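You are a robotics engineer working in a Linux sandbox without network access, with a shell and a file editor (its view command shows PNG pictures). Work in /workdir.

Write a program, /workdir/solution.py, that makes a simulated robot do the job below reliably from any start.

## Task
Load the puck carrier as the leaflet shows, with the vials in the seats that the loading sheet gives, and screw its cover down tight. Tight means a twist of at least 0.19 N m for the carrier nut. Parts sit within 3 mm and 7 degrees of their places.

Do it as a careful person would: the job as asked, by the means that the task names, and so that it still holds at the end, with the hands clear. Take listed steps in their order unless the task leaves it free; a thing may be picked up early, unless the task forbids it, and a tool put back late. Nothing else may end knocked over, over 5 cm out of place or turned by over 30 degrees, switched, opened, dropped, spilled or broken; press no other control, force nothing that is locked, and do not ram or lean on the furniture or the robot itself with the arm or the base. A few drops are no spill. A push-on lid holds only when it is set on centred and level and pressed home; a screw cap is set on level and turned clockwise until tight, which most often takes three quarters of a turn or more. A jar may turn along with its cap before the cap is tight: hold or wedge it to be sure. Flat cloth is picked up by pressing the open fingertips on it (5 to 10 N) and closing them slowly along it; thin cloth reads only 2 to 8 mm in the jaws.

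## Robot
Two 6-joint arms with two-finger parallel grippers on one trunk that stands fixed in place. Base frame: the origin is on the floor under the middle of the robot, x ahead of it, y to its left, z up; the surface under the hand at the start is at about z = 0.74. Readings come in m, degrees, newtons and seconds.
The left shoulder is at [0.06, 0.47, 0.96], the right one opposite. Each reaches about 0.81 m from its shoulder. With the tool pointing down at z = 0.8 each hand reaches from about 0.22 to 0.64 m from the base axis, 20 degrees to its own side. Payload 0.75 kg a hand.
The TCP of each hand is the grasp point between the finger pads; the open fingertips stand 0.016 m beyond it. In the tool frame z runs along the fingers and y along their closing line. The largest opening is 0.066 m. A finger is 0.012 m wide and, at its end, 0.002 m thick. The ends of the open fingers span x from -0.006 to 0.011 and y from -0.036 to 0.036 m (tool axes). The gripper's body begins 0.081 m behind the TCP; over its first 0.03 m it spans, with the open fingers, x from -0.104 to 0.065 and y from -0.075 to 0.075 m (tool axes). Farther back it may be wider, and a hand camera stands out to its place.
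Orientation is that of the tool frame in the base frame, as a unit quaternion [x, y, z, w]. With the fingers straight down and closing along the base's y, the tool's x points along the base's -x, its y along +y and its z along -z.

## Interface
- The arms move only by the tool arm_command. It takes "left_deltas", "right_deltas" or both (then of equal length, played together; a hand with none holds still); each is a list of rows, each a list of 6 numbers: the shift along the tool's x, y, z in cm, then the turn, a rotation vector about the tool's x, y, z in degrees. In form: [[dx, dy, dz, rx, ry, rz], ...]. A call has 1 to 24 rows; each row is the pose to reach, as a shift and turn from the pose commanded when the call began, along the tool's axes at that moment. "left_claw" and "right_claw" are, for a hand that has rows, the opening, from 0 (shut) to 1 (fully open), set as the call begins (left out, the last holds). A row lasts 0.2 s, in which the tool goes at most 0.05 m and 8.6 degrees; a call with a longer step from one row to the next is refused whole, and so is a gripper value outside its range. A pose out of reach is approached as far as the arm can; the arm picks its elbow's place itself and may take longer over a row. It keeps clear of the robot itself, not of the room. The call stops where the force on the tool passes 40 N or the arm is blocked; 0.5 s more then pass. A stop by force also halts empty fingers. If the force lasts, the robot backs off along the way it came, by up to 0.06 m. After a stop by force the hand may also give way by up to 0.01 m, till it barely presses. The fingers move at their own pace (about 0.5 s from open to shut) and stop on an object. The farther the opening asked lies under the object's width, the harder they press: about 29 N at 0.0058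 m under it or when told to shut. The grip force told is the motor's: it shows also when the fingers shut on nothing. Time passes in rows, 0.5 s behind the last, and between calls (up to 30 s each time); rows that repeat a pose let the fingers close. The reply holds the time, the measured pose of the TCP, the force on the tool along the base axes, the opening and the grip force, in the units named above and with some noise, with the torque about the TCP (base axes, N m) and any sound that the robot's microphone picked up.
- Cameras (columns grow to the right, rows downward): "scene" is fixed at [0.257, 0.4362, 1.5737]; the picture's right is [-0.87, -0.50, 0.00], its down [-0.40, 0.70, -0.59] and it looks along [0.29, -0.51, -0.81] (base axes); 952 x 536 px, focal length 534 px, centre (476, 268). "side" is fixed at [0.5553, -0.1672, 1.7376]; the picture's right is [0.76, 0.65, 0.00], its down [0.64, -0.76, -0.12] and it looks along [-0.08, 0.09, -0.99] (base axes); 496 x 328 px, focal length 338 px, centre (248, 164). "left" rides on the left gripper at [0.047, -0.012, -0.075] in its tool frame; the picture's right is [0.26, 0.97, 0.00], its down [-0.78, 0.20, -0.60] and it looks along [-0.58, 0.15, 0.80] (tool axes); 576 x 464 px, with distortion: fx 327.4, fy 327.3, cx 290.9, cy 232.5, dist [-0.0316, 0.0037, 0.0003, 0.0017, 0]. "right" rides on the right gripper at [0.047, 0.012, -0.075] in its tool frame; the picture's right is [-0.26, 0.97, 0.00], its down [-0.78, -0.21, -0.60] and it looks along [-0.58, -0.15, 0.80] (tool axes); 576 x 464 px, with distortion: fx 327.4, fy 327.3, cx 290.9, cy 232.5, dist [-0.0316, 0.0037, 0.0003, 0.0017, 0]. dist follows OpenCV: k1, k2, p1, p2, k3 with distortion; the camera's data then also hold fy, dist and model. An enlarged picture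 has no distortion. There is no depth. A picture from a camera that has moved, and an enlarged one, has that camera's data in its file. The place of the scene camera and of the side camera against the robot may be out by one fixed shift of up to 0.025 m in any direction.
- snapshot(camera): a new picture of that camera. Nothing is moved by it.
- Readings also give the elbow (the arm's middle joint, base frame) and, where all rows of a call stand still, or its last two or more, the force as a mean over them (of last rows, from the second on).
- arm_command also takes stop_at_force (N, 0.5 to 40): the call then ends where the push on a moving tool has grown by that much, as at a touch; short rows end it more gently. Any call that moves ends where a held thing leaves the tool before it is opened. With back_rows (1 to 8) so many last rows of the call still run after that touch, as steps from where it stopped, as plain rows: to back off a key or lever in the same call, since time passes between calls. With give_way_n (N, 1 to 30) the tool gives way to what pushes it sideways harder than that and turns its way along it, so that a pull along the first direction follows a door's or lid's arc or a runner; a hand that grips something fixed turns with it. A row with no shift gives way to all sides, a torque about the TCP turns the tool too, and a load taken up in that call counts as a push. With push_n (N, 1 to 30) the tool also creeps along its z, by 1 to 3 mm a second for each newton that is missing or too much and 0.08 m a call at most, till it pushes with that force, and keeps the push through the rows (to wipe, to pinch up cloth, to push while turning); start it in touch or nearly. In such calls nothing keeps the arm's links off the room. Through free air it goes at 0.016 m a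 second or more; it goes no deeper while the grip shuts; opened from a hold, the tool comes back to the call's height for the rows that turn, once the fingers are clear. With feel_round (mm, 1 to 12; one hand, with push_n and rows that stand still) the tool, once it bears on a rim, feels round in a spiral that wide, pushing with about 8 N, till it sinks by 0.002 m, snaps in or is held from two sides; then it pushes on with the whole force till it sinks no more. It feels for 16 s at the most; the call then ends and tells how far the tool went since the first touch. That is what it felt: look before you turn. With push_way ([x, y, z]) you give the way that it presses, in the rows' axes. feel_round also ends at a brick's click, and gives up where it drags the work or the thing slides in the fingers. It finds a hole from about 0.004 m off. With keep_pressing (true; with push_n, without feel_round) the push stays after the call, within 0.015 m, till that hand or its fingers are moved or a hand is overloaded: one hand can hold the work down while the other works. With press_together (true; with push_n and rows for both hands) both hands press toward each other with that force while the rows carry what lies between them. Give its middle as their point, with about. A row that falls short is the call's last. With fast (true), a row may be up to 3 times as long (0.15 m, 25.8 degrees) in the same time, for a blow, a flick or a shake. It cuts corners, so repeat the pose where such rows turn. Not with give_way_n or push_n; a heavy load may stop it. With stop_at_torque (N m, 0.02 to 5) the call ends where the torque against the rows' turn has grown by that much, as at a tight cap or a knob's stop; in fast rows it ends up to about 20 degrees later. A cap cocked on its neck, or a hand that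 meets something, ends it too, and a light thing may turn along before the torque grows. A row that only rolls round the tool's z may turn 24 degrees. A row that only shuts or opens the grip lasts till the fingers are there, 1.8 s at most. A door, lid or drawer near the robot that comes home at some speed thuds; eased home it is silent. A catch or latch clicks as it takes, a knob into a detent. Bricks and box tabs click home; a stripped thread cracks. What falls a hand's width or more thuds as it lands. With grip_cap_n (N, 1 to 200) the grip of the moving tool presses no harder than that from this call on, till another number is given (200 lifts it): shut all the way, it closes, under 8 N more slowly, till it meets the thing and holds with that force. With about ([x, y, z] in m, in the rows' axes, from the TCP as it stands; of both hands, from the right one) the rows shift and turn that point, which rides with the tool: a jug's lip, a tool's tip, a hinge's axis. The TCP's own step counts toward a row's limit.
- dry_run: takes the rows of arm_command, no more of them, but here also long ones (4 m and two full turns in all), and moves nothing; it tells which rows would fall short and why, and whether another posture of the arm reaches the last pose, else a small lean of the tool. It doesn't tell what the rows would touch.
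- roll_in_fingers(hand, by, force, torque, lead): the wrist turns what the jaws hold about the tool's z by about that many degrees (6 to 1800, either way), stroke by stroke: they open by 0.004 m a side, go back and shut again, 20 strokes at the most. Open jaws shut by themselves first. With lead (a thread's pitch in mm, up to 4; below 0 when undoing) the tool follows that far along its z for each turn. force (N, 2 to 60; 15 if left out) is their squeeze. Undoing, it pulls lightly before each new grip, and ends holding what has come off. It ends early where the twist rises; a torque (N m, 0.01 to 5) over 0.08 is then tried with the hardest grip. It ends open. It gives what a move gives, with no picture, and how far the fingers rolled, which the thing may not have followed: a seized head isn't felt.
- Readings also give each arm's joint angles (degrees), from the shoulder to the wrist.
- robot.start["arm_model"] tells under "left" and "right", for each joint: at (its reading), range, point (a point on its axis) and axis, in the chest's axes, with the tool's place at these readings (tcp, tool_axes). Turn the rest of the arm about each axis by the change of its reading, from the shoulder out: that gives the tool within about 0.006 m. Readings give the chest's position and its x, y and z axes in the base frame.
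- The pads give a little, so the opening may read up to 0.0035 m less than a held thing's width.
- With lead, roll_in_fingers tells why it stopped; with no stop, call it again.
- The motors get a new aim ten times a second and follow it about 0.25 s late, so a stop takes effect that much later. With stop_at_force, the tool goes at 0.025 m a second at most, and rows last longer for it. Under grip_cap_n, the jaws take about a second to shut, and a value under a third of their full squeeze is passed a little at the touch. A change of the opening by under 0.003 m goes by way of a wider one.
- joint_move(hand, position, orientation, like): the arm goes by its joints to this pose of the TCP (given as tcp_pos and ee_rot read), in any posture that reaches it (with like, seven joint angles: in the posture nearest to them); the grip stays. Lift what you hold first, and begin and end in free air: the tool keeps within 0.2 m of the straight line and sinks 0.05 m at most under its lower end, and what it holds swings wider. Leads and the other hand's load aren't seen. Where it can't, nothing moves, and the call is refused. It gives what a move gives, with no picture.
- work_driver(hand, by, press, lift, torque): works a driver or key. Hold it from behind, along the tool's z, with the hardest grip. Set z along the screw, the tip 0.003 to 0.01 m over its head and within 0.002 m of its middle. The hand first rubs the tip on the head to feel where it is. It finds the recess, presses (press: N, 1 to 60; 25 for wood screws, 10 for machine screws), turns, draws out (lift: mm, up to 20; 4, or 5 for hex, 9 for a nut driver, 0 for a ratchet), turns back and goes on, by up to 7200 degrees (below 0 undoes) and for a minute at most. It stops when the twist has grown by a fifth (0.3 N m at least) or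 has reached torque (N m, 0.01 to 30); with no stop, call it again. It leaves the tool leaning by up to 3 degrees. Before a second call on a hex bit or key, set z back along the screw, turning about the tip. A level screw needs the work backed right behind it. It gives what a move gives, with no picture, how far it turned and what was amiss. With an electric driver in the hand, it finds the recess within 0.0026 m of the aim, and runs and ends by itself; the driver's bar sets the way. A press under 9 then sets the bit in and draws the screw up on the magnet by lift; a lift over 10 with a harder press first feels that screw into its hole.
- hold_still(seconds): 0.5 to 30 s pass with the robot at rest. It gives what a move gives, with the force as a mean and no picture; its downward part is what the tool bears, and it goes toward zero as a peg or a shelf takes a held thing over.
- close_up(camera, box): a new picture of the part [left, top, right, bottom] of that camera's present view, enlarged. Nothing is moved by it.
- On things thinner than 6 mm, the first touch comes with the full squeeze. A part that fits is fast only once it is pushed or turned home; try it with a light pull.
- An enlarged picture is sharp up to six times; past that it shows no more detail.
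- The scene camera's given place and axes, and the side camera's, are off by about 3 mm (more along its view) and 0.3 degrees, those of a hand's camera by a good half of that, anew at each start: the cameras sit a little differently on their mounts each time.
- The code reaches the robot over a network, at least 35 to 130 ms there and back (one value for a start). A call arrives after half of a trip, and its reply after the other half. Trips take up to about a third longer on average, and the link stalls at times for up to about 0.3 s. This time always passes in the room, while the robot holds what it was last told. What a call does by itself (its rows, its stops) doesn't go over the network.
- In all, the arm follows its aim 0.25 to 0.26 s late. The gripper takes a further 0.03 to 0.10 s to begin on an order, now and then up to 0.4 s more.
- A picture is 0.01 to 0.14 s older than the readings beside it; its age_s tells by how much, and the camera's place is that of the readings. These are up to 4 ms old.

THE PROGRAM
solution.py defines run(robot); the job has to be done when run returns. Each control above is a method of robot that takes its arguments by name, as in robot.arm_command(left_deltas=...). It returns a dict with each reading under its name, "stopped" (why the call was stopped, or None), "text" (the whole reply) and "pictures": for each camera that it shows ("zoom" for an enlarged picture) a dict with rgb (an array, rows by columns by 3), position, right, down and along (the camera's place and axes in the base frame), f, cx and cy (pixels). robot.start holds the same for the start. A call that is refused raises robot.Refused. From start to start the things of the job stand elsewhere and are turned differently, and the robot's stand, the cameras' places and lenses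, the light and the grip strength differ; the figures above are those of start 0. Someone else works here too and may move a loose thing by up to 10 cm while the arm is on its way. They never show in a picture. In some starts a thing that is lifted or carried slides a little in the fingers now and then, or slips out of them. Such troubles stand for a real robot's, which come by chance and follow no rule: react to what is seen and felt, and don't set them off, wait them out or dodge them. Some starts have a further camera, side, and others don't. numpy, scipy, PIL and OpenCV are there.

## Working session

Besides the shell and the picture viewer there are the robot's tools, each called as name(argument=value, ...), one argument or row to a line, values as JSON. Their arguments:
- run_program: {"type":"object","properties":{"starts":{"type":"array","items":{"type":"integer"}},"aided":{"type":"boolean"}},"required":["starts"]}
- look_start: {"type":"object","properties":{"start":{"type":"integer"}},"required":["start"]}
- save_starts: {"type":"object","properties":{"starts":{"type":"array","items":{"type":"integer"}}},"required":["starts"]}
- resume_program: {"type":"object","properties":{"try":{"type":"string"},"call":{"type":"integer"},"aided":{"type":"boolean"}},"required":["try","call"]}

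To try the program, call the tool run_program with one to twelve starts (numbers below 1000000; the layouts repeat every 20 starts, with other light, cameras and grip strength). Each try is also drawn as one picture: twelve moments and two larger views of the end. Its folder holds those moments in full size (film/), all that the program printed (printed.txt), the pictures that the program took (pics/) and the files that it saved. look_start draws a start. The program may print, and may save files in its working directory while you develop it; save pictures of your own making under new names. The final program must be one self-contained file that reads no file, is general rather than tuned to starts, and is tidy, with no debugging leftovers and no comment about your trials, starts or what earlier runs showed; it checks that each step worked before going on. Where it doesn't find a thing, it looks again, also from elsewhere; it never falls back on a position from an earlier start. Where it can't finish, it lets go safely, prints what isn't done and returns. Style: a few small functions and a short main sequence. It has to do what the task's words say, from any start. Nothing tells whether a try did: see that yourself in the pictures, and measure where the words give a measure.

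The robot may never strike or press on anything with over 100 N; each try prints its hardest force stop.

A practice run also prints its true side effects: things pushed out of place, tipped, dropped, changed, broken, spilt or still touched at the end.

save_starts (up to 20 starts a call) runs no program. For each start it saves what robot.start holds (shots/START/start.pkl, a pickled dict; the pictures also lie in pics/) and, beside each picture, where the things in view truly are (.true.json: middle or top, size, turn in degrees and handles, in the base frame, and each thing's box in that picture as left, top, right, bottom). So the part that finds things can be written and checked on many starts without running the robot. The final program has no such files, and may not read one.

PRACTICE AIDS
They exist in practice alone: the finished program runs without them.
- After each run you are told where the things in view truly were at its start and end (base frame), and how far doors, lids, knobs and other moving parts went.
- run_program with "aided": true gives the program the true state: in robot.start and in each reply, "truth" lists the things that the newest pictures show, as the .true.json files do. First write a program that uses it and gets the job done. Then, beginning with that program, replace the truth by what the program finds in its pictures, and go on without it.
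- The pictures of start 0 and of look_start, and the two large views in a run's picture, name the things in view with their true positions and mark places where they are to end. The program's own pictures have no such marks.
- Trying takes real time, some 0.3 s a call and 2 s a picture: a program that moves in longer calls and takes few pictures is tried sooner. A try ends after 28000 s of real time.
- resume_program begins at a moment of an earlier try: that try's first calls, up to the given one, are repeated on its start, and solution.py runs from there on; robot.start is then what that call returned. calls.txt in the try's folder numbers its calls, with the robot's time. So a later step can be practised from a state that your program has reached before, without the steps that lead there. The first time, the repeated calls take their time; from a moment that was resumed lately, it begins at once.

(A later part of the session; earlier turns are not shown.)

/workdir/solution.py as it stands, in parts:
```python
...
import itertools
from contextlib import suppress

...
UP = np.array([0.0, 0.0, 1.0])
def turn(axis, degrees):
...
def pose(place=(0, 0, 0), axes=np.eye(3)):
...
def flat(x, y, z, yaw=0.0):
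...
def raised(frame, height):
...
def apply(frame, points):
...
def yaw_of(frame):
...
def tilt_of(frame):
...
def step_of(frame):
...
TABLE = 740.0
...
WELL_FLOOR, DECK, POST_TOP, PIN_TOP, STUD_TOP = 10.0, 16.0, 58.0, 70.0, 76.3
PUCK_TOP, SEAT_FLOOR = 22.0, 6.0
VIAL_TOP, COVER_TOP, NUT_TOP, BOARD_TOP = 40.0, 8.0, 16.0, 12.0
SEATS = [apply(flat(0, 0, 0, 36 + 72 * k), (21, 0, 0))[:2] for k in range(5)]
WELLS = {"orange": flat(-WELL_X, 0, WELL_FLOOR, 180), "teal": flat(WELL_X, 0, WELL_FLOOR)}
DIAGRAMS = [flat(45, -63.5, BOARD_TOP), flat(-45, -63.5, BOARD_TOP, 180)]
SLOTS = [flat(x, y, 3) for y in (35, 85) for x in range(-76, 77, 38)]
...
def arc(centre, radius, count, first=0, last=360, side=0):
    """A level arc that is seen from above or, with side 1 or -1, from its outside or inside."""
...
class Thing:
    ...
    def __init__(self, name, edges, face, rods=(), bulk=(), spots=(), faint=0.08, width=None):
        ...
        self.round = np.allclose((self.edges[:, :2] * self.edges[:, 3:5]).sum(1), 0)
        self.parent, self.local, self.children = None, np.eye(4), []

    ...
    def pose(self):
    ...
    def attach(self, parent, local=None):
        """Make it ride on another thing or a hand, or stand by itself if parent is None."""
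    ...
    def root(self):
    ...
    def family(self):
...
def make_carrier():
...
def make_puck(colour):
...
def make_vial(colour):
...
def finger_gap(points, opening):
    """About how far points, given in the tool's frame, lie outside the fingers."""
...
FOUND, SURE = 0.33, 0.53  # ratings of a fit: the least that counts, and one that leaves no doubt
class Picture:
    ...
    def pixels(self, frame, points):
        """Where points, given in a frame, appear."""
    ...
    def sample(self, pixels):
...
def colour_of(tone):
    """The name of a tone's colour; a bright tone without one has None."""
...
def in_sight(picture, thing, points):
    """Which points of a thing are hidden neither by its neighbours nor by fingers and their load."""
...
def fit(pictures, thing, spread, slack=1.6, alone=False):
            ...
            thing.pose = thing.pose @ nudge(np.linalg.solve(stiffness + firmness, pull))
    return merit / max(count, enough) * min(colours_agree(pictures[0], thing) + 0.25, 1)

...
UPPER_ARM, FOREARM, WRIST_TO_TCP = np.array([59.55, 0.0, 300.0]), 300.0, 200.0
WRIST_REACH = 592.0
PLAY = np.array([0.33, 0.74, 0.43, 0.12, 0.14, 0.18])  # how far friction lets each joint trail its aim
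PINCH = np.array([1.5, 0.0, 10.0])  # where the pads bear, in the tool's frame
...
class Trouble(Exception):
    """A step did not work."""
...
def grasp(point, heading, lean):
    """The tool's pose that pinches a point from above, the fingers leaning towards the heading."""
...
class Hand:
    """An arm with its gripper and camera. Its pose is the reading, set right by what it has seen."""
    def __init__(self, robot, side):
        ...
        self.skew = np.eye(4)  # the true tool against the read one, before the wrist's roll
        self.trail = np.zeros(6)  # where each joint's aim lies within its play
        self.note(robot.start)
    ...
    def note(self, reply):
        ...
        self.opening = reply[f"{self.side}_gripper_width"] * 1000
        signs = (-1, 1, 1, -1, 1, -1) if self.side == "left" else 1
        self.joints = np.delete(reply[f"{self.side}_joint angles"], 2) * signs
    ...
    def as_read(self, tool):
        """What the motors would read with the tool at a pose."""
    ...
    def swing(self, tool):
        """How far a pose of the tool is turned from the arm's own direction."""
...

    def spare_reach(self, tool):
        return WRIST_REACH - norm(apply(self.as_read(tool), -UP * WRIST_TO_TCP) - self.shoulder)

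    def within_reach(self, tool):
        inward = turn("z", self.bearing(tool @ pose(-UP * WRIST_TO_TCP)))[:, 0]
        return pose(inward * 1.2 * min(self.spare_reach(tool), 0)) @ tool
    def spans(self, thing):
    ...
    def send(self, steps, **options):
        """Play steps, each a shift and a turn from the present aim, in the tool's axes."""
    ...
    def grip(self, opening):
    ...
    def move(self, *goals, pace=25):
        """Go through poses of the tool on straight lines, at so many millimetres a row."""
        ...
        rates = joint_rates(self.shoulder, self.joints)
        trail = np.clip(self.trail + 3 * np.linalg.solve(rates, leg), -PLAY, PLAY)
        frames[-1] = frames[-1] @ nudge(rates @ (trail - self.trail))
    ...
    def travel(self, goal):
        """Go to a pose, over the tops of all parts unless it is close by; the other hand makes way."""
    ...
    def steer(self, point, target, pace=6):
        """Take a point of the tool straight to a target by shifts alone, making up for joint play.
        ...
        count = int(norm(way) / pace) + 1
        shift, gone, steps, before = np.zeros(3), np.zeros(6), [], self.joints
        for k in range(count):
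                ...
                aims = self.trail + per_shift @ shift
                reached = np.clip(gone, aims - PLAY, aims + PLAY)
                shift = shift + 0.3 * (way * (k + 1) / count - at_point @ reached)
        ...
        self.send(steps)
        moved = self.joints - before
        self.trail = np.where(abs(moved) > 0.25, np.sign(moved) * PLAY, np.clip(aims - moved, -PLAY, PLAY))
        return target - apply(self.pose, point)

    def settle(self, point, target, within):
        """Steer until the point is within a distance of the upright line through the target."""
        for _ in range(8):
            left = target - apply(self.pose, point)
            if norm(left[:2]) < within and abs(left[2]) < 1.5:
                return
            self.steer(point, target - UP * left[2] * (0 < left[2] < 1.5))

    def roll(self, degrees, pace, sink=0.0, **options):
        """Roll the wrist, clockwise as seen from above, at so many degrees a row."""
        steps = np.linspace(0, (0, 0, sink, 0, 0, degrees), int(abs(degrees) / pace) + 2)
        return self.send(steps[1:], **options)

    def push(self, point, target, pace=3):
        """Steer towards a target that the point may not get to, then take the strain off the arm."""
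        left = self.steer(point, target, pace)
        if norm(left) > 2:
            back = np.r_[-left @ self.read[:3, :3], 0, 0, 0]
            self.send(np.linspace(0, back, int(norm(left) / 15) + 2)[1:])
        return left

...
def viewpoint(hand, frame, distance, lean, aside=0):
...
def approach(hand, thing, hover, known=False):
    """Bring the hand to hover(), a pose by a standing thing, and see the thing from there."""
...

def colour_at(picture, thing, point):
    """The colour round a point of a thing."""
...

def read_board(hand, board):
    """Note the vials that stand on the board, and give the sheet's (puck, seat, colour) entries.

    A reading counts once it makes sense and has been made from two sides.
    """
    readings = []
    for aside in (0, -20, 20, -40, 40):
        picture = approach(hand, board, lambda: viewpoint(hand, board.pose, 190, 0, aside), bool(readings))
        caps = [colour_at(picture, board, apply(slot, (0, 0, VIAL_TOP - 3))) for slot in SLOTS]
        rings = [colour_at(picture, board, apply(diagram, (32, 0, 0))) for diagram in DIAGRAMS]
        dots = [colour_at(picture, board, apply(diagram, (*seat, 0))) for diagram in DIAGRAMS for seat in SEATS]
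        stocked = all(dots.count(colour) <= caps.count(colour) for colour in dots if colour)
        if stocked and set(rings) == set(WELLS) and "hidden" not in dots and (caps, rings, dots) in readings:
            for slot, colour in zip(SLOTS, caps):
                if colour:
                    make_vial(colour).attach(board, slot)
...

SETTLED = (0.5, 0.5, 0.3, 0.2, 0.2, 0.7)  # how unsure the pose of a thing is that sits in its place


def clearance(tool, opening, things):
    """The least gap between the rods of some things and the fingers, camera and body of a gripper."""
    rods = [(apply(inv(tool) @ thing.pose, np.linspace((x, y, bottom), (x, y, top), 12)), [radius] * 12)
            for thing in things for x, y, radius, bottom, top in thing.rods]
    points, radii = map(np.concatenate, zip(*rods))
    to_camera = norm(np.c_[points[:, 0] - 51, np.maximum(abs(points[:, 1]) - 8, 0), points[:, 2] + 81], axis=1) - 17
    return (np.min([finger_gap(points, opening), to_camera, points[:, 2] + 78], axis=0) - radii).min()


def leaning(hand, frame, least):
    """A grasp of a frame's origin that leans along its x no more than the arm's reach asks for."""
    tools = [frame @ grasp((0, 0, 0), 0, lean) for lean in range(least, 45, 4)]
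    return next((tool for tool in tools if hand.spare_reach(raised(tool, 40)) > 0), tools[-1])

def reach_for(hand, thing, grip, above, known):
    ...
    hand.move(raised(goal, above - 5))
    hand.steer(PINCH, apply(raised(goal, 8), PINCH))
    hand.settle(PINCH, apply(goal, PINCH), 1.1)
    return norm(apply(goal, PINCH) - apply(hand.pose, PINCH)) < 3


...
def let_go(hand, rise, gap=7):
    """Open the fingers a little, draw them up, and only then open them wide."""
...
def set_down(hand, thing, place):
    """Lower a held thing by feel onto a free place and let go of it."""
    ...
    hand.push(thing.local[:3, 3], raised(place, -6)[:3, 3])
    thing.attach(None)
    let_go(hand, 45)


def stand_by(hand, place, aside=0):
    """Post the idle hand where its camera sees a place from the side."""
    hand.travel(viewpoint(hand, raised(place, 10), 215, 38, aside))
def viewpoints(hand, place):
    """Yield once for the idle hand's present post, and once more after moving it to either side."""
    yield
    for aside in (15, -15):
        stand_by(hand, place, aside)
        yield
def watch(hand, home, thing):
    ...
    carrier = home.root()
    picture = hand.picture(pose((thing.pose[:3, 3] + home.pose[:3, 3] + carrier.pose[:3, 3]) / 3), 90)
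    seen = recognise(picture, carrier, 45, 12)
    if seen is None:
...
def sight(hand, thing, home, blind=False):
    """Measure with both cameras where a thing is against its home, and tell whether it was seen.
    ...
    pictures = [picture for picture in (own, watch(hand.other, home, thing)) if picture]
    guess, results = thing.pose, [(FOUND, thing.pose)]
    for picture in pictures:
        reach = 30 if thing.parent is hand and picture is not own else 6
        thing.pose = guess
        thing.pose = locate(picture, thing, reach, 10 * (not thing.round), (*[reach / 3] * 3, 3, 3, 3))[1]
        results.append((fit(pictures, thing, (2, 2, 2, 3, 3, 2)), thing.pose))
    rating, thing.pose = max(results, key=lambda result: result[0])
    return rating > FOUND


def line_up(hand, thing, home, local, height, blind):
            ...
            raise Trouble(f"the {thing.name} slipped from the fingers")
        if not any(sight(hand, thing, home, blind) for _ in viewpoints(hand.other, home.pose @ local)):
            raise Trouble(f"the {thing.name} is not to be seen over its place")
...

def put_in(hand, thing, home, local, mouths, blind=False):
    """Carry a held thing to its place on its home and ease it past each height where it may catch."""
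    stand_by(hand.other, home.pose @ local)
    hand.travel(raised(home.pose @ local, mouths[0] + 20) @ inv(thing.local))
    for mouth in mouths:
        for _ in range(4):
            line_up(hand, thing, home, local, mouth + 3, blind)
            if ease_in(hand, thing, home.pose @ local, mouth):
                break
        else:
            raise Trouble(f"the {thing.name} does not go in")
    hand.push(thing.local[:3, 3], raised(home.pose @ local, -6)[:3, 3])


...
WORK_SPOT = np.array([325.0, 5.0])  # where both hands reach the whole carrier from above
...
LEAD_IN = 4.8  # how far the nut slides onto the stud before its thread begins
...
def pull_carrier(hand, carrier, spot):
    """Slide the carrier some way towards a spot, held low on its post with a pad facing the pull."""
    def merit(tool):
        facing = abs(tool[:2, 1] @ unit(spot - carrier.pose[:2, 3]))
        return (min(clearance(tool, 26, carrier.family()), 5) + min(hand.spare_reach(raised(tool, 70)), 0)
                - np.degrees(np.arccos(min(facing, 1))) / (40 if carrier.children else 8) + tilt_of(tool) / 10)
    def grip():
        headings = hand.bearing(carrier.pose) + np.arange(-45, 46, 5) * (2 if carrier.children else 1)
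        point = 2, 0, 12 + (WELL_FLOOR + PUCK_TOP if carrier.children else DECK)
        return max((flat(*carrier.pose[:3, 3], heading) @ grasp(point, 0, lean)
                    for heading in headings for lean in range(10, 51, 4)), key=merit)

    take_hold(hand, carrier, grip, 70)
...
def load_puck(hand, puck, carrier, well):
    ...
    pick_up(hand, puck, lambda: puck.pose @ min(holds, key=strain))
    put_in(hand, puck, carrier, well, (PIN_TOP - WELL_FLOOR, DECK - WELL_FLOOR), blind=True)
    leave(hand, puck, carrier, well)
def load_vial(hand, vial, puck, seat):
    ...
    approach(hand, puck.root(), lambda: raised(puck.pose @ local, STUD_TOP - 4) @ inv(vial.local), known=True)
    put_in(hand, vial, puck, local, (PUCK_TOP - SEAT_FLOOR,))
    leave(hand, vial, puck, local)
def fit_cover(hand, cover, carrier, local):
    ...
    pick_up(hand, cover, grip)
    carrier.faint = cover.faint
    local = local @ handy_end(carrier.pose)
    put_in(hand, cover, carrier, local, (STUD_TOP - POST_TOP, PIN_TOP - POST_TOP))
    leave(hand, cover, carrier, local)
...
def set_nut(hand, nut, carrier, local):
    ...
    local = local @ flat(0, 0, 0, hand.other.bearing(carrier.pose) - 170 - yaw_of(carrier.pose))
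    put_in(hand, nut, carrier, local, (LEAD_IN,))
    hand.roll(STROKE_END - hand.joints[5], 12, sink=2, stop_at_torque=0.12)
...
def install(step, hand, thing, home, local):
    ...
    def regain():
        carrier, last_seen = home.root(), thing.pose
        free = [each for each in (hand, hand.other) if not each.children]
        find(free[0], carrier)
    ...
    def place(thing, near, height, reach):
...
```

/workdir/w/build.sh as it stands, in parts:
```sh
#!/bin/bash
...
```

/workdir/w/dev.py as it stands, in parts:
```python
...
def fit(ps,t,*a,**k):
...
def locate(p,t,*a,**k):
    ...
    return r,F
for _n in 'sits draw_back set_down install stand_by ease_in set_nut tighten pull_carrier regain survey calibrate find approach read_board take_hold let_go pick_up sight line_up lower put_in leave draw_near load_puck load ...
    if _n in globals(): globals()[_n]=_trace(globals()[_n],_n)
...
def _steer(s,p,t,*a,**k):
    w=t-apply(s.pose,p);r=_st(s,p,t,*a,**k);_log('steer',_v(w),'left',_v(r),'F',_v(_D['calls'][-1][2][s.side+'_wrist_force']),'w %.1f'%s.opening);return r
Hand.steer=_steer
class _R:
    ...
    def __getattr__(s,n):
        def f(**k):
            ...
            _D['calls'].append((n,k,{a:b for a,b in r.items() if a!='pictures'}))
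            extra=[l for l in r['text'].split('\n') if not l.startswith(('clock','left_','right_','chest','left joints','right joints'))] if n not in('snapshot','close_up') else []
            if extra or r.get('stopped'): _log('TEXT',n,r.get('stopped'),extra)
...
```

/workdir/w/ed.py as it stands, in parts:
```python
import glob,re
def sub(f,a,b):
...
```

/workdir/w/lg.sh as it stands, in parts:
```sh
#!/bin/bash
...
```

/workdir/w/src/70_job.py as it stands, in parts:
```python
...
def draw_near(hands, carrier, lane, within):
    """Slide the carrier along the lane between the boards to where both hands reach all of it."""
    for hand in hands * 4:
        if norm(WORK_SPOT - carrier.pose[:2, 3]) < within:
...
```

View /workdir/w/a.png

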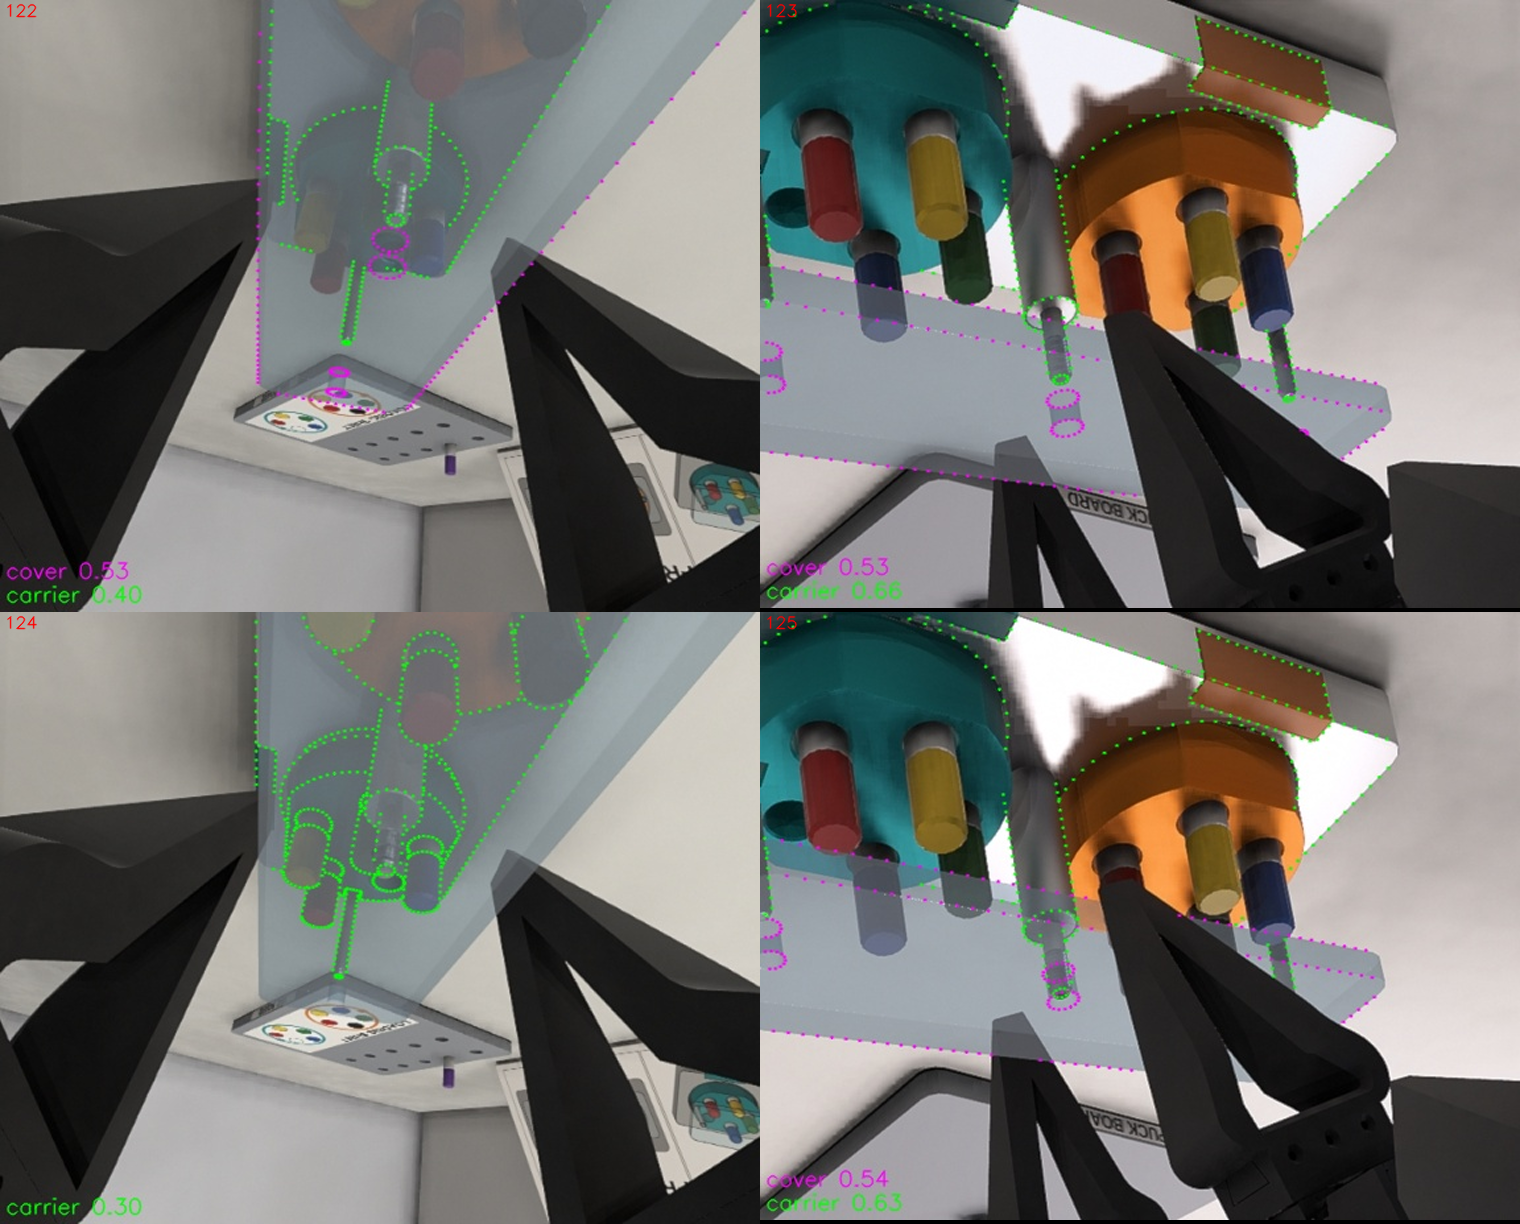

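```bash
cd /workdir; cp -r w/src w/src_017; python3 - <<'E'
exec(open('w/ed.py').read())
sub('20','''        self.parent, self.local, self.children = None''','''        self.fading = 0.25  # the share of its spots that may fail to show their colour
        self.parent, self.local, self.children = None''')
sub('30','thing) + 0.25, 1)','thing) + thing.fading, 1)')
sub('70','carrier.faint = cover.faint','carrier.faint, carrier.fading = cover.faint, 0.7  # from now on it shows through the cover')
# arm
sub('40','WRIST_REACH = 592.0\n','LOWEST_ELBOW = turn("y", 70) @ UPPER_ARM\n')
sub('40','PLAY = np.array([0.33, 0.74, 0.43, 0.12, 0.14, 0.18])  # how far','PLAY = np.array([0.3, 0.72, 0.41, 0.11, 0.13, 0.18])  # about how far')
sub('40','''        self.trail = np.zeros(6)  # where''','''        self.play, self.trail = PLAY, np.zeros(6)  # trail is where''')
sub('40','''        signs = (-1''','''        self.force = norm(reply[f"{self.side}_wrist_force"])
        signs = (-1''')
fn('40','spare_reach','''
    def spare_reach(self, tool):
        x, y, z = apply(self.as_read(tool), -UP * WRIST_TO_TCP) - self.shoulder
        return FOREARM - 12 - norm((np.hypot(x, y), 0, z) - LOWEST_ELBOW)
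''')
sub('40','np.linalg.solve(rates, leg), -PLAY, PLAY)','np.linalg.solve(rates, leg), -self.play, self.play)')
sub('40','np.zeros(6), [], self.joints','np.zeros(6), [], self.read')
sub('40','aims - PLAY, aims + PLAY','aims - self.play, aims + self.play')
sub('40','''        moved = self.joints - before
        self.trail = np.where(abs(moved) > 0.25, np.sign(moved) * PLAY, np.clip(aims - moved, -PLAY, PLAY))
        return target - apply(self.pose, point)
''','''        self.learn_play(aims, gone, np.linalg.solve(rates, step_of(inv(before) @ self.read)))
        return target - apply(self.pose, point)

    def learn_play(self, aims, expected, moved):
        """Update play and trail from how far the joints went; one that reverses crosses all its play."""
        crossed = (np.sign(expected) * self.trail < -0.7 * self.play) & (abs(expected) < 1) & (self.force < 7)
        excess = np.clip(np.sign(expected) * (moved - expected), -0.15, 0.4)
        self.play = np.clip(self.play - 0.15 * crossed * excess, 0.6 * PLAY, 1.15 * PLAY)
        self.trail = np.clip(np.where(abs(moved) > 0.25, 10 * moved, aims - moved), -self.play, self.play)
''')
fn('40','settle','''
    def settle(self, point, target, within):
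        """Steer until the point is within a distance of the upright line through the target."""
        for _ in range(8):
            way = target - apply(self.pose, point)
            if norm(way[:2]) < within and abs(way[2]) < max(within, 1.5):
                return
            left = self.steer(point, target - UP * way[2] * (0 < way[2] < 1.5))
            if self.force > 11 and norm(left) > min(5, 0.7 * norm(way)):
                return self.relax(left)

    def relax(self, left):
        """Take back the part of a way that the hand could not go, so that it stops pressing."""
        back = np.r_[-left @ self.read[:3, :3], 0, 0, 0]
        self.send(np.linspace(0, back, int(norm(left) / 15) + 2)[1:])
''')
sub('40','''            back = np.r_[-left @ self.read[:3, :3], 0, 0, 0]
            self.send(np.linspace(0, back, int(norm(left) / 15) + 2)[1:])
        return left''','''            self.relax(left)''')
# sheet
fn('50','colour_at','''
def read_colours(hand, thing, points):
    """The colours round some points of a thing, each seen alike from two viewpoints."""
    votes = [Counter() for _ in points]
    for distance, aside in ((190, 0), (225, 0), (210, -20), (210, 20), (170, 0)):
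        picture = approach(hand, thing, lambda: viewpoint(hand, thing.pose, distance, 0, aside), any(votes))
        for point, vote in zip(points, votes):
            ring = arc(point, 2, 8)[:, :3]
            if in_sight(picture, thing, ring).all():
                vote[colour_of(np.median(picture.sample(picture.pixels(thing.pose, ring)), axis=0))] += 1
        if all(max(vote.values(), default=0) >= 2 for vote in votes):
            return [max(vote, key=vote.get) for vote in votes]
    raise Trouble(f"the colours on the {thing.name} cannot be made out")
''')
fn('50','read_board','''
def read_board(hand, board):
    """Note the vials that stand on the board, and give the sheet's (puck, seat, colour) entries."""
    caps = [apply(slot, (0, 0, VIAL_TOP - 3)) for slot in SLOTS]
    dots = [apply(diagram, (*seat, 0)) for diagram in DIAGRAMS for seat in SEATS]
    rings = [apply(diagram, (32, 0, 0)) for diagram in DIAGRAMS]
    colours = iter(read_colours(hand, board, caps + dots + rings))
    caps, dots, rings = [[next(colours) for _ in points] for points in (caps, dots, rings)]
    if set(rings) != set(WELLS) or any(dots.count(colour) > caps.count(colour) for colour in dots if colour):
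        raise Trouble("the sheet does not read as a load of these pucks and vials")
    for slot, colour in zip(SLOTS, caps):
        if colour:
            make_vial(colour).attach(board, slot)
    return [(*place, colour) for place, colour in zip(itertools.product(rings, SEATS), dots) if colour]
''')
sub('00','from contextlib','from collections import Counter\nfrom contextlib')
# handling
sub('60','''    hand.steer(PINCH, apply(raised(goal, 8), PINCH))
    hand.settle(PINCH, apply(goal, PINCH), 1.1)
    return norm(apply(goal, PINCH) - apply(hand.pose, PINCH)) < 3
''','''    leeway = (hand.opening - thing.width) / 5
    for height, within in ((16, leeway), (7, leeway + 1), (0, 1.1)):
        target = apply(raised(goal, height), PINCH)
        hand.settle(PINCH, target, within)
        if norm(target - apply(hand.pose, PINCH)) > within + 2.5:
            return False
    return True
''')
sub('60','hand.spare_reach(raised(tool, 40)) > 0','hand.spare_reach(tool) > 0')
sub('60','''    """Yield once for the idle hand's present post, and once more after moving it to either side."""
    yield
    for aside in (15, -15):
        stand_by(hand, place, aside)''','''    """Yield once for the idle hand's present post, and again after moving it on round the place."""
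    yield
    for aside in (15, 30):
        stand_by(hand, place, -np.sign(hand.shoulder[1]) * aside)''')
sub('60','''    picture = hand.picture(pose((thing.pose[:3, 3] + home.pose[:3, 3] + carrier.pose[:3, 3]) / 3), 90)
''','''    middle = pose((thing.pose + home.pose + carrier.pose)[:3, 3] / 3)
    picture = hand.picture(middle, max(thing.radius + 30, 90))
''')
sub('60','''    guess, results = thing.pose, [(FOUND, thing.pose)]
    for picture in pictures:
        reach = 30 if thing.parent is hand and picture is not own else 6
        thing.pose = guess
        thing.pose = locate(picture, thing, reach, 10 * (not thing.round), (*[reach / 3] * 3, 3, 3, 3))[1]
        results.append((fit(pictures, thing, (2, 2, 2, 3, 3, 2)), thing.pose))
    rating, thing.pose = max(results, key=lambda result: result[0])
    return rating > FOUND
''','''    held, guess, results = thing.parent is hand, thing.local, [(FOUND, thing.pose)]
    for pivot in (0, 10, -10, 20, -20) if held else (0,):  # a held thing may have swung between the pads
        for picture in pictures:
            reach = 30 if held and picture is not own else 6
            thing.local = pose(PINCH, turn("y", pivot)) @ pose(-PINCH) @ guess
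            thing.pose = locate(picture, thing, reach, 10 * (not thing.round), (*[reach / 3] * 3, 3, 3, 3))[1]
            results.append((fit(pictures, thing, (2, 2, 2, 3, 3, 2)), thing.pose))
        rating, thing.pose = max(results, key=lambda result: result[0])
        if rating > FOUND + 0.1:
            break
    return rating > FOUND


def offset(hand, thing, home, local, blind):
    """See how a held thing is shifted and turned against a pose on its home."""
    if not hand.spans(thing):
        raise Trouble(f"the {thing.name} slipped from the fingers")
    if not any(sight(hand, thing, home, blind) for _ in viewpoints(hand.other, home.pose)):
        raise Trouble(f"the {thing.name} is not to be seen over its place")
    return step_of(inv(home.pose @ local) @ thing.pose)
''')
fn('60','line_up','''
def line_up(hand, thing, home, local, blind):
    """Bring a held thing to a pose in free air over its home, checking by eye until it is there."""
    for _ in range(5):
        off, goal = offset(hand, thing, home, local, blind), home.pose @ local
        askew = norm(off[3:5]) > 2.2 if thing.round else norm(off[3:5]) > 1.3 or abs(off[5]) > 50 / thing.radius
        if askew:
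            hand.move(raised(goal, 6) @ inv(thing.local), pace=8)
        hand.settle(thing.local[:3, 3], goal[:3, 3], 1.5 if askew else 0.55)
        if not askew and norm(off[:2]) < 2.5 and abs(off[2]) < 8:
            return
''')
fn('60','ease_in','''
def ease_in(hand, thing, home, mouth, blind):
    """Lower a held thing in short steps through a pose where it may catch; tell whether it got by."""
    goal, before = home.pose @ mouth, np.inf
    if thing.pose[2, 3] > goal[2, 3] + 5:
        hand.settle(thing.local[:3, 3], raised(goal, 3)[:3, 3], 0.9)
    for _ in range(8):
        height = thing.pose[2, 3] - goal[2, 3]
        if height < -3:
            off = offset(hand, thing, home, mouth, blind)
            return off[2] < -0.8 and norm(off[3:5]) < (7 if thing.round else 4)
        hand.steer(thing.local[:3, 3], raised(goal, height - (3.5 if height < before - 1.2 else 1))[:3, 3])
        before = height
    return False
''')
fn('60','put_in','''
def put_in(hand, thing, home, local, mouths, blind=False):
    """Carry a held thing to its place on its home, by way of the points over it where it may catch."""
    mouths = [local @ pose(mouth) for mouth in mouths]
    stand_by(hand.other, home.pose @ local)
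    hand.travel(home.pose @ raised(mouths[0], 20) @ inv(thing.local))
    for _ in range(4):
        line_up(hand, thing, home, raised(mouths[0], 3), blind)
        if all(ease_in(hand, thing, home, mouth, blind) for mouth in mouths):
            return hand.push(thing.local[:3, 3], raised(home.pose @ local, -6)[:3, 3])
        hand.settle(thing.local[:3, 3], raised(home.pose @ mouths[0], 8)[:3, 3], 3)
    raise Trouble(f"the {thing.name} does not go in")
''')
sub('70','''    put_in(hand, puck, carrier, well, (PIN_TOP - WELL_FLOOR, DECK - WELL_FLOOR), blind=True)''',
'''    mouths = [(x, 0, z - WELL_FLOOR) for x, z in ((-2.5, PIN_TOP), (-0.5, POST_TOP), (0, DECK))]
    put_in(hand, puck, carrier, well, mouths, blind=True)''')
sub('70','(PUCK_TOP - SEAT_FLOOR,))','[UP * (PUCK_TOP - SEAT_FLOOR)])')
sub('70','(STUD_TOP - POST_TOP, PIN_TOP - POST_TOP))','[UP * (z - POST_TOP) for z in (STUD_TOP, PIN_TOP - 2)])')
sub('70','(LEAD_IN,))','[UP * LEAD_IN])')
sub('70','min(hand.spare_reach(raised(tool, 70)), 0)','min(hand.spare_reach(tool) - 4, 0)')
sub('70','range(10, 51, 4)','range(10, 55, 4)')
sub('80','''        carrier, last_seen = home.root(), thing.pose
''','''        if thing.parent is hand and thing.width > 20:  # it stands well, so it can be gripped anew
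            set_down(hand, thing, hand.picked_at)
        carrier, last_seen = home.root(), thing.pose
''')
sub('60','''    thing.attach(None)
    let_go(hand, 45)


def stand_by''','''    thing.attach(None)
    thing.pose = place
    let_go(hand, 45)


def stand_by''')
sub('/workdir/w/dev.py',"'sits draw_back","'offset sits draw_back")
sub('/workdir/w/dev.py',"'w %.1f'%s.opening)","'w %.1f'%s.opening,'pl',*(s.play[:3]*100).round().astype(int))")
sub('/workdir/w/dev.py',"'chest','left joints'","'chest','stops so far','left joints'")
E
w/build.sh; python3 w/names.py solution.py; grep -n "TEXT" runs/017_start18/log.txt | wc -l;  W=130 w/lg.sh 017_start18 82 200 'pull_carrier|claw.* 0 ->|locate.*(25, 60)|move' | head -40
```

```text
undefined set()
unused {'__getattr__', 'kw', '_restore', '_'}
13
 90.2 pull_carrier right carrier [375 -14.7]
 90.2 move right [621.6 -10.6 885 -121.4 130.2] [550.9 -70.8 893.1 -140.9 160] [550.9 -70.8 893.1 -140.9 160]
 92.6 move right [551 -70.8 896.1 -141.6 156.4] [624.2 -16 885 -121 130] [624.2 -16 846.4 -121 130]
 96.5 move right [625 -11.4 848.7 -120.8 130]
 98.3 move right [625.5 -11.9 849.5 -120.9 130]
 99.8 move right [620.9 -12.2 885 -120.6 131.1] [550 -71.1 893.6 -140.9 160] [550 -71.1 893.6 -140.9 160]
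 103 move right [551.4 -70.6 900.8 -141.5 155.9] [623.1 -14.8 885 -120.9 130] [623.1 -14.8 846.6 -120.9 130]
 107 move right [624.8 -12.2 849.1 -120.8 130]
 108.7 move right [625.6 -12.2 850.9 -120.9 130]
 112.3 move right [625.2 -12.2 843.7 -120.9 130]
 133.8 locate c33 P27 carrier (25, 60) r=0.45 [498.3 -37.2 745.9 -90 3.5] d [0.6 -1.6 5.9 -3.1 -1.8 -18.7]
 133.8 move right [497.9 -33.9 885 -118.3 128.6] [279.2 -259.3 935 -136.1 165] [279.2 -259.3 935 -136.1 165]
 140.3 pull_carrier left carrier [375 -14.7]
 140.3 move left [277.3 259.3 934.7 136.3 164.7] [451.7 25.1 909.3 131.4 169] [451.7 25.1 909.3 131.4 169]
 143.7 move left [453.8 27.8 907.9 131.9 170.4] [488 -19.5 885 106.2 158] [492.3 -23.9 848.1 106.2 158]
 147.4 move left [492 -25.5 850.6 111.1 154]
 151.1 move left [492.5 -25.2 845.5 111.1 154]
 168.2 locate c37 P31 carrier (25, 60) r=0.49 [370.5 -4 742.9 -39.4 0.5] d [6.3 1.3 2.9 0.3 -0.4 44.2]
 168.2 move left [371.1 -2.9 885 110.9 154.7] [279.2 259.3 935 136.1 165] [279.2 259.3 935 136.1 165]
 174.4 pull_carrier right carrier [325 5]
 174.4 move right [281.9 -260.9 941.2 -136.4 159.5] [335.4 -55.3 913.6 -123.6 175] [335.4 -55.3 913.6 -123.6 175]
 177.2 move right [334.7 -59.8 912.4 -124.1 176] [368.6 -8.9 885 -108.8 170] [368.6 -8.9 850.2 -108.8 170]
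 180.6 move right [370.8 -9.3 850.5 -109.1 170]
 183.2 move right [371.3 -9.2 845.6 -109.1 170]
 198.3 locate c41 P35 carrier (25, 60) r=0.55 [336.3 -4.9 742.2 -45.2 0.2] d [-0.9 0.5 2.2 0.1 0.1 -1.5]
 198.3 move left [278.9 252.9 941.4 135.9 162.3] [447 200.1 896.9 145.1 175] [447 200.1 896.9 145.1 175]
```

```bash
cd /workdir; python3 - <<'E'
exec(open('w/ed.py').read())
sub('60','for _ in viewpoints(hand.other, home.pose)):','for _ in viewpoints(hand.other, home.pose @ local)):')
fn('60','clearance','''
def clearance(tool, opening, things):
    """The least gap that a gripper's fingers, camera and body leave to the boards and to some things' rods."""
    gaps = list(apply(tool, BODY_CORNERS)[:, 2] - TABLE - BOARD_TOP)
    for thing in things:
        for x, y, radius, bottom, top in thing.rods:
            points = apply(inv(tool) @ thing.pose, np.linspace((x, y, bottom), (x, y, top), 12))
            to_camera = norm(points - np.clip(points, (51, -8, -81), (51, 8, -81)), axis=1) - 17
            gaps.append(np.min([finger_gap(points, opening), to_camera, points[:, 2] + 78]) - radius)
    return min(gaps)
''')
sub('60','''sits in its place


def clearance''','''sits in its place
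BODY_CORNERS = [(65, 0, -64), (-104, 0, -81)]  # what comes lowest when a gripper leans either way


def clearance''')
sub('70','''        point = 2, 0, 12 + (WELL_FLOOR + PUCK_TOP if carrier.children else DECK)
        return max((flat(*carrier.pose[:3, 3], heading) @ grasp(point, 0, lean)
                    for heading in headings for lean in range(10, 55, 4)), key=merit)
''','''        heights = [DECK + 28] if carrier.children else [DECK + 12, DECK + 28]
        return max((flat(*carrier.pose[:3, 3], heading) @ grasp((2, 0, z), 0, lean)
                    for z in heights for heading in headings for lean in range(10, 63, 4)), key=merit)
''')
sub('70','''        return (min(clearance(tool, 26, carrier.family()), 5) + min(hand.spare_reach(tool) - 4, 0)
                - np.degrees(np.arccos(min(facing, 1))) / (40 if carrier.children else 8) + tilt_of(tool) / 10)
''','''        askew = 0 if carrier.children else np.degrees(np.arccos(min(facing, 1)))
        return (min(clearance(tool, 26, carrier.family()), 5) + min(hand.spare_reach(tool) - 2, 0)
                - askew / 8 + tilt_of(tool) / 10 - apply(tool, PINCH)[2] / 2.5)
''')
E
w/build.sh; python3 w/names.py solution.py; cat > w/t13.py <<'E'
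exec(open('/workdir/w/lib.py').read())
class R: start=pickle.load(open('/workdir/shots/0/start.pkl','rb'))
def take_hold(hand,c,grip,a):
    t=time.time();g=grip();print(hand.side,c.pose[:2,3],yaw_of(c.pose),'lean %.0f swing %.0f z %.0f clear %.1f spare %.0f  %.1fs'%(180-tilt_of(g),hand.swing(g),apply(g,PINCH)[2]-TABLE,clearance(g,26,c.family()),hand.spare_reach(g),time.time()-t));raise Trouble
for h,x,y,yaw,load in(('right',540,-30,-90,0),('right',540,-30,-65,0),('right',590,-15,-90,0),('right',628,-8,-76,0),('right',645,-10,-90,0),('right',600,50,-110,0),('left',420,-40,-135,0),('right',400,40,-135,1),('left',400,40,-135,1),('right',400,-40,-90,1),('left',260,-40,-50,1)):
    c=make_carrier();c.pose=flat(x,y,TABLE,yaw)
    if load:
        for k,w in WELLS.items():
            p=make_puck(k);p.attach(c,w)
            for s in SEATS: make_vial('red').attach(p,flat(*s,6))
    with suppress(Trouble): pull_carrier(Hand(R,h),c,np.array([375,-30.]) if x>450 else WORK_SPOT)
E
python3 w/t13.py
```

```text
undefined set()
unused {'kw', '_', '_restore', '__getattr__'}
right [540. -30.] -89.99999999999999 lean 26 swing 30 z 28 clear 5.6 spare 10  0.2s
right [540. -30.] -65.0 lean 34 swing 45 z 28 clear 5.7 spare 7  0.2s
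right [590. -15.] -89.99999999999999 lean 38 swing 10 z 28 clear 4.4 spare 6  0.2s
right [628.  -8.] -76.0 lean 54 swing 0 z 28 clear 6.0 spare 1  0.2s
right [645. -10.] -89.99999999999999 lean 62 swing 0 z 44 clear 5.9 spare 1  0.2s
right [600.  50.] -109.99999999999999 lean 62 swing 15 z 44 clear 3.5 spare -11  0.2s
left [420. -40.] -135.0 lean 18 swing -45 z 28 clear 5.5 spare 5  0.2s
right [400.  40.] -135.0 lean 10 swing -30 z 44 clear 5.0 spare 5  0.4s
left [400.  40.] -135.0 lean 10 swing -90 z 44 clear 5.0 spare 41  0.4s
right [400. -40.] -89.99999999999999 lean 10 swing 20 z 44 clear 5.0 spare 72  0.3s
left [260. -40.] -50.00000000000001 lean 10 swing 30 z 44 clear 5.0 spare 70  0.3s
```

```bash
cd /workdir; python3 - <<'E'
exec(open('w/ed.py').read())
sub('70','for hand in hands * 4:','for hand in sorted(hands, key=lambda hand: norm(hand.shoulder - carrier.pose[:3, 3])) * 4:')
E
w/build.sh
```

```text
(no output)
```

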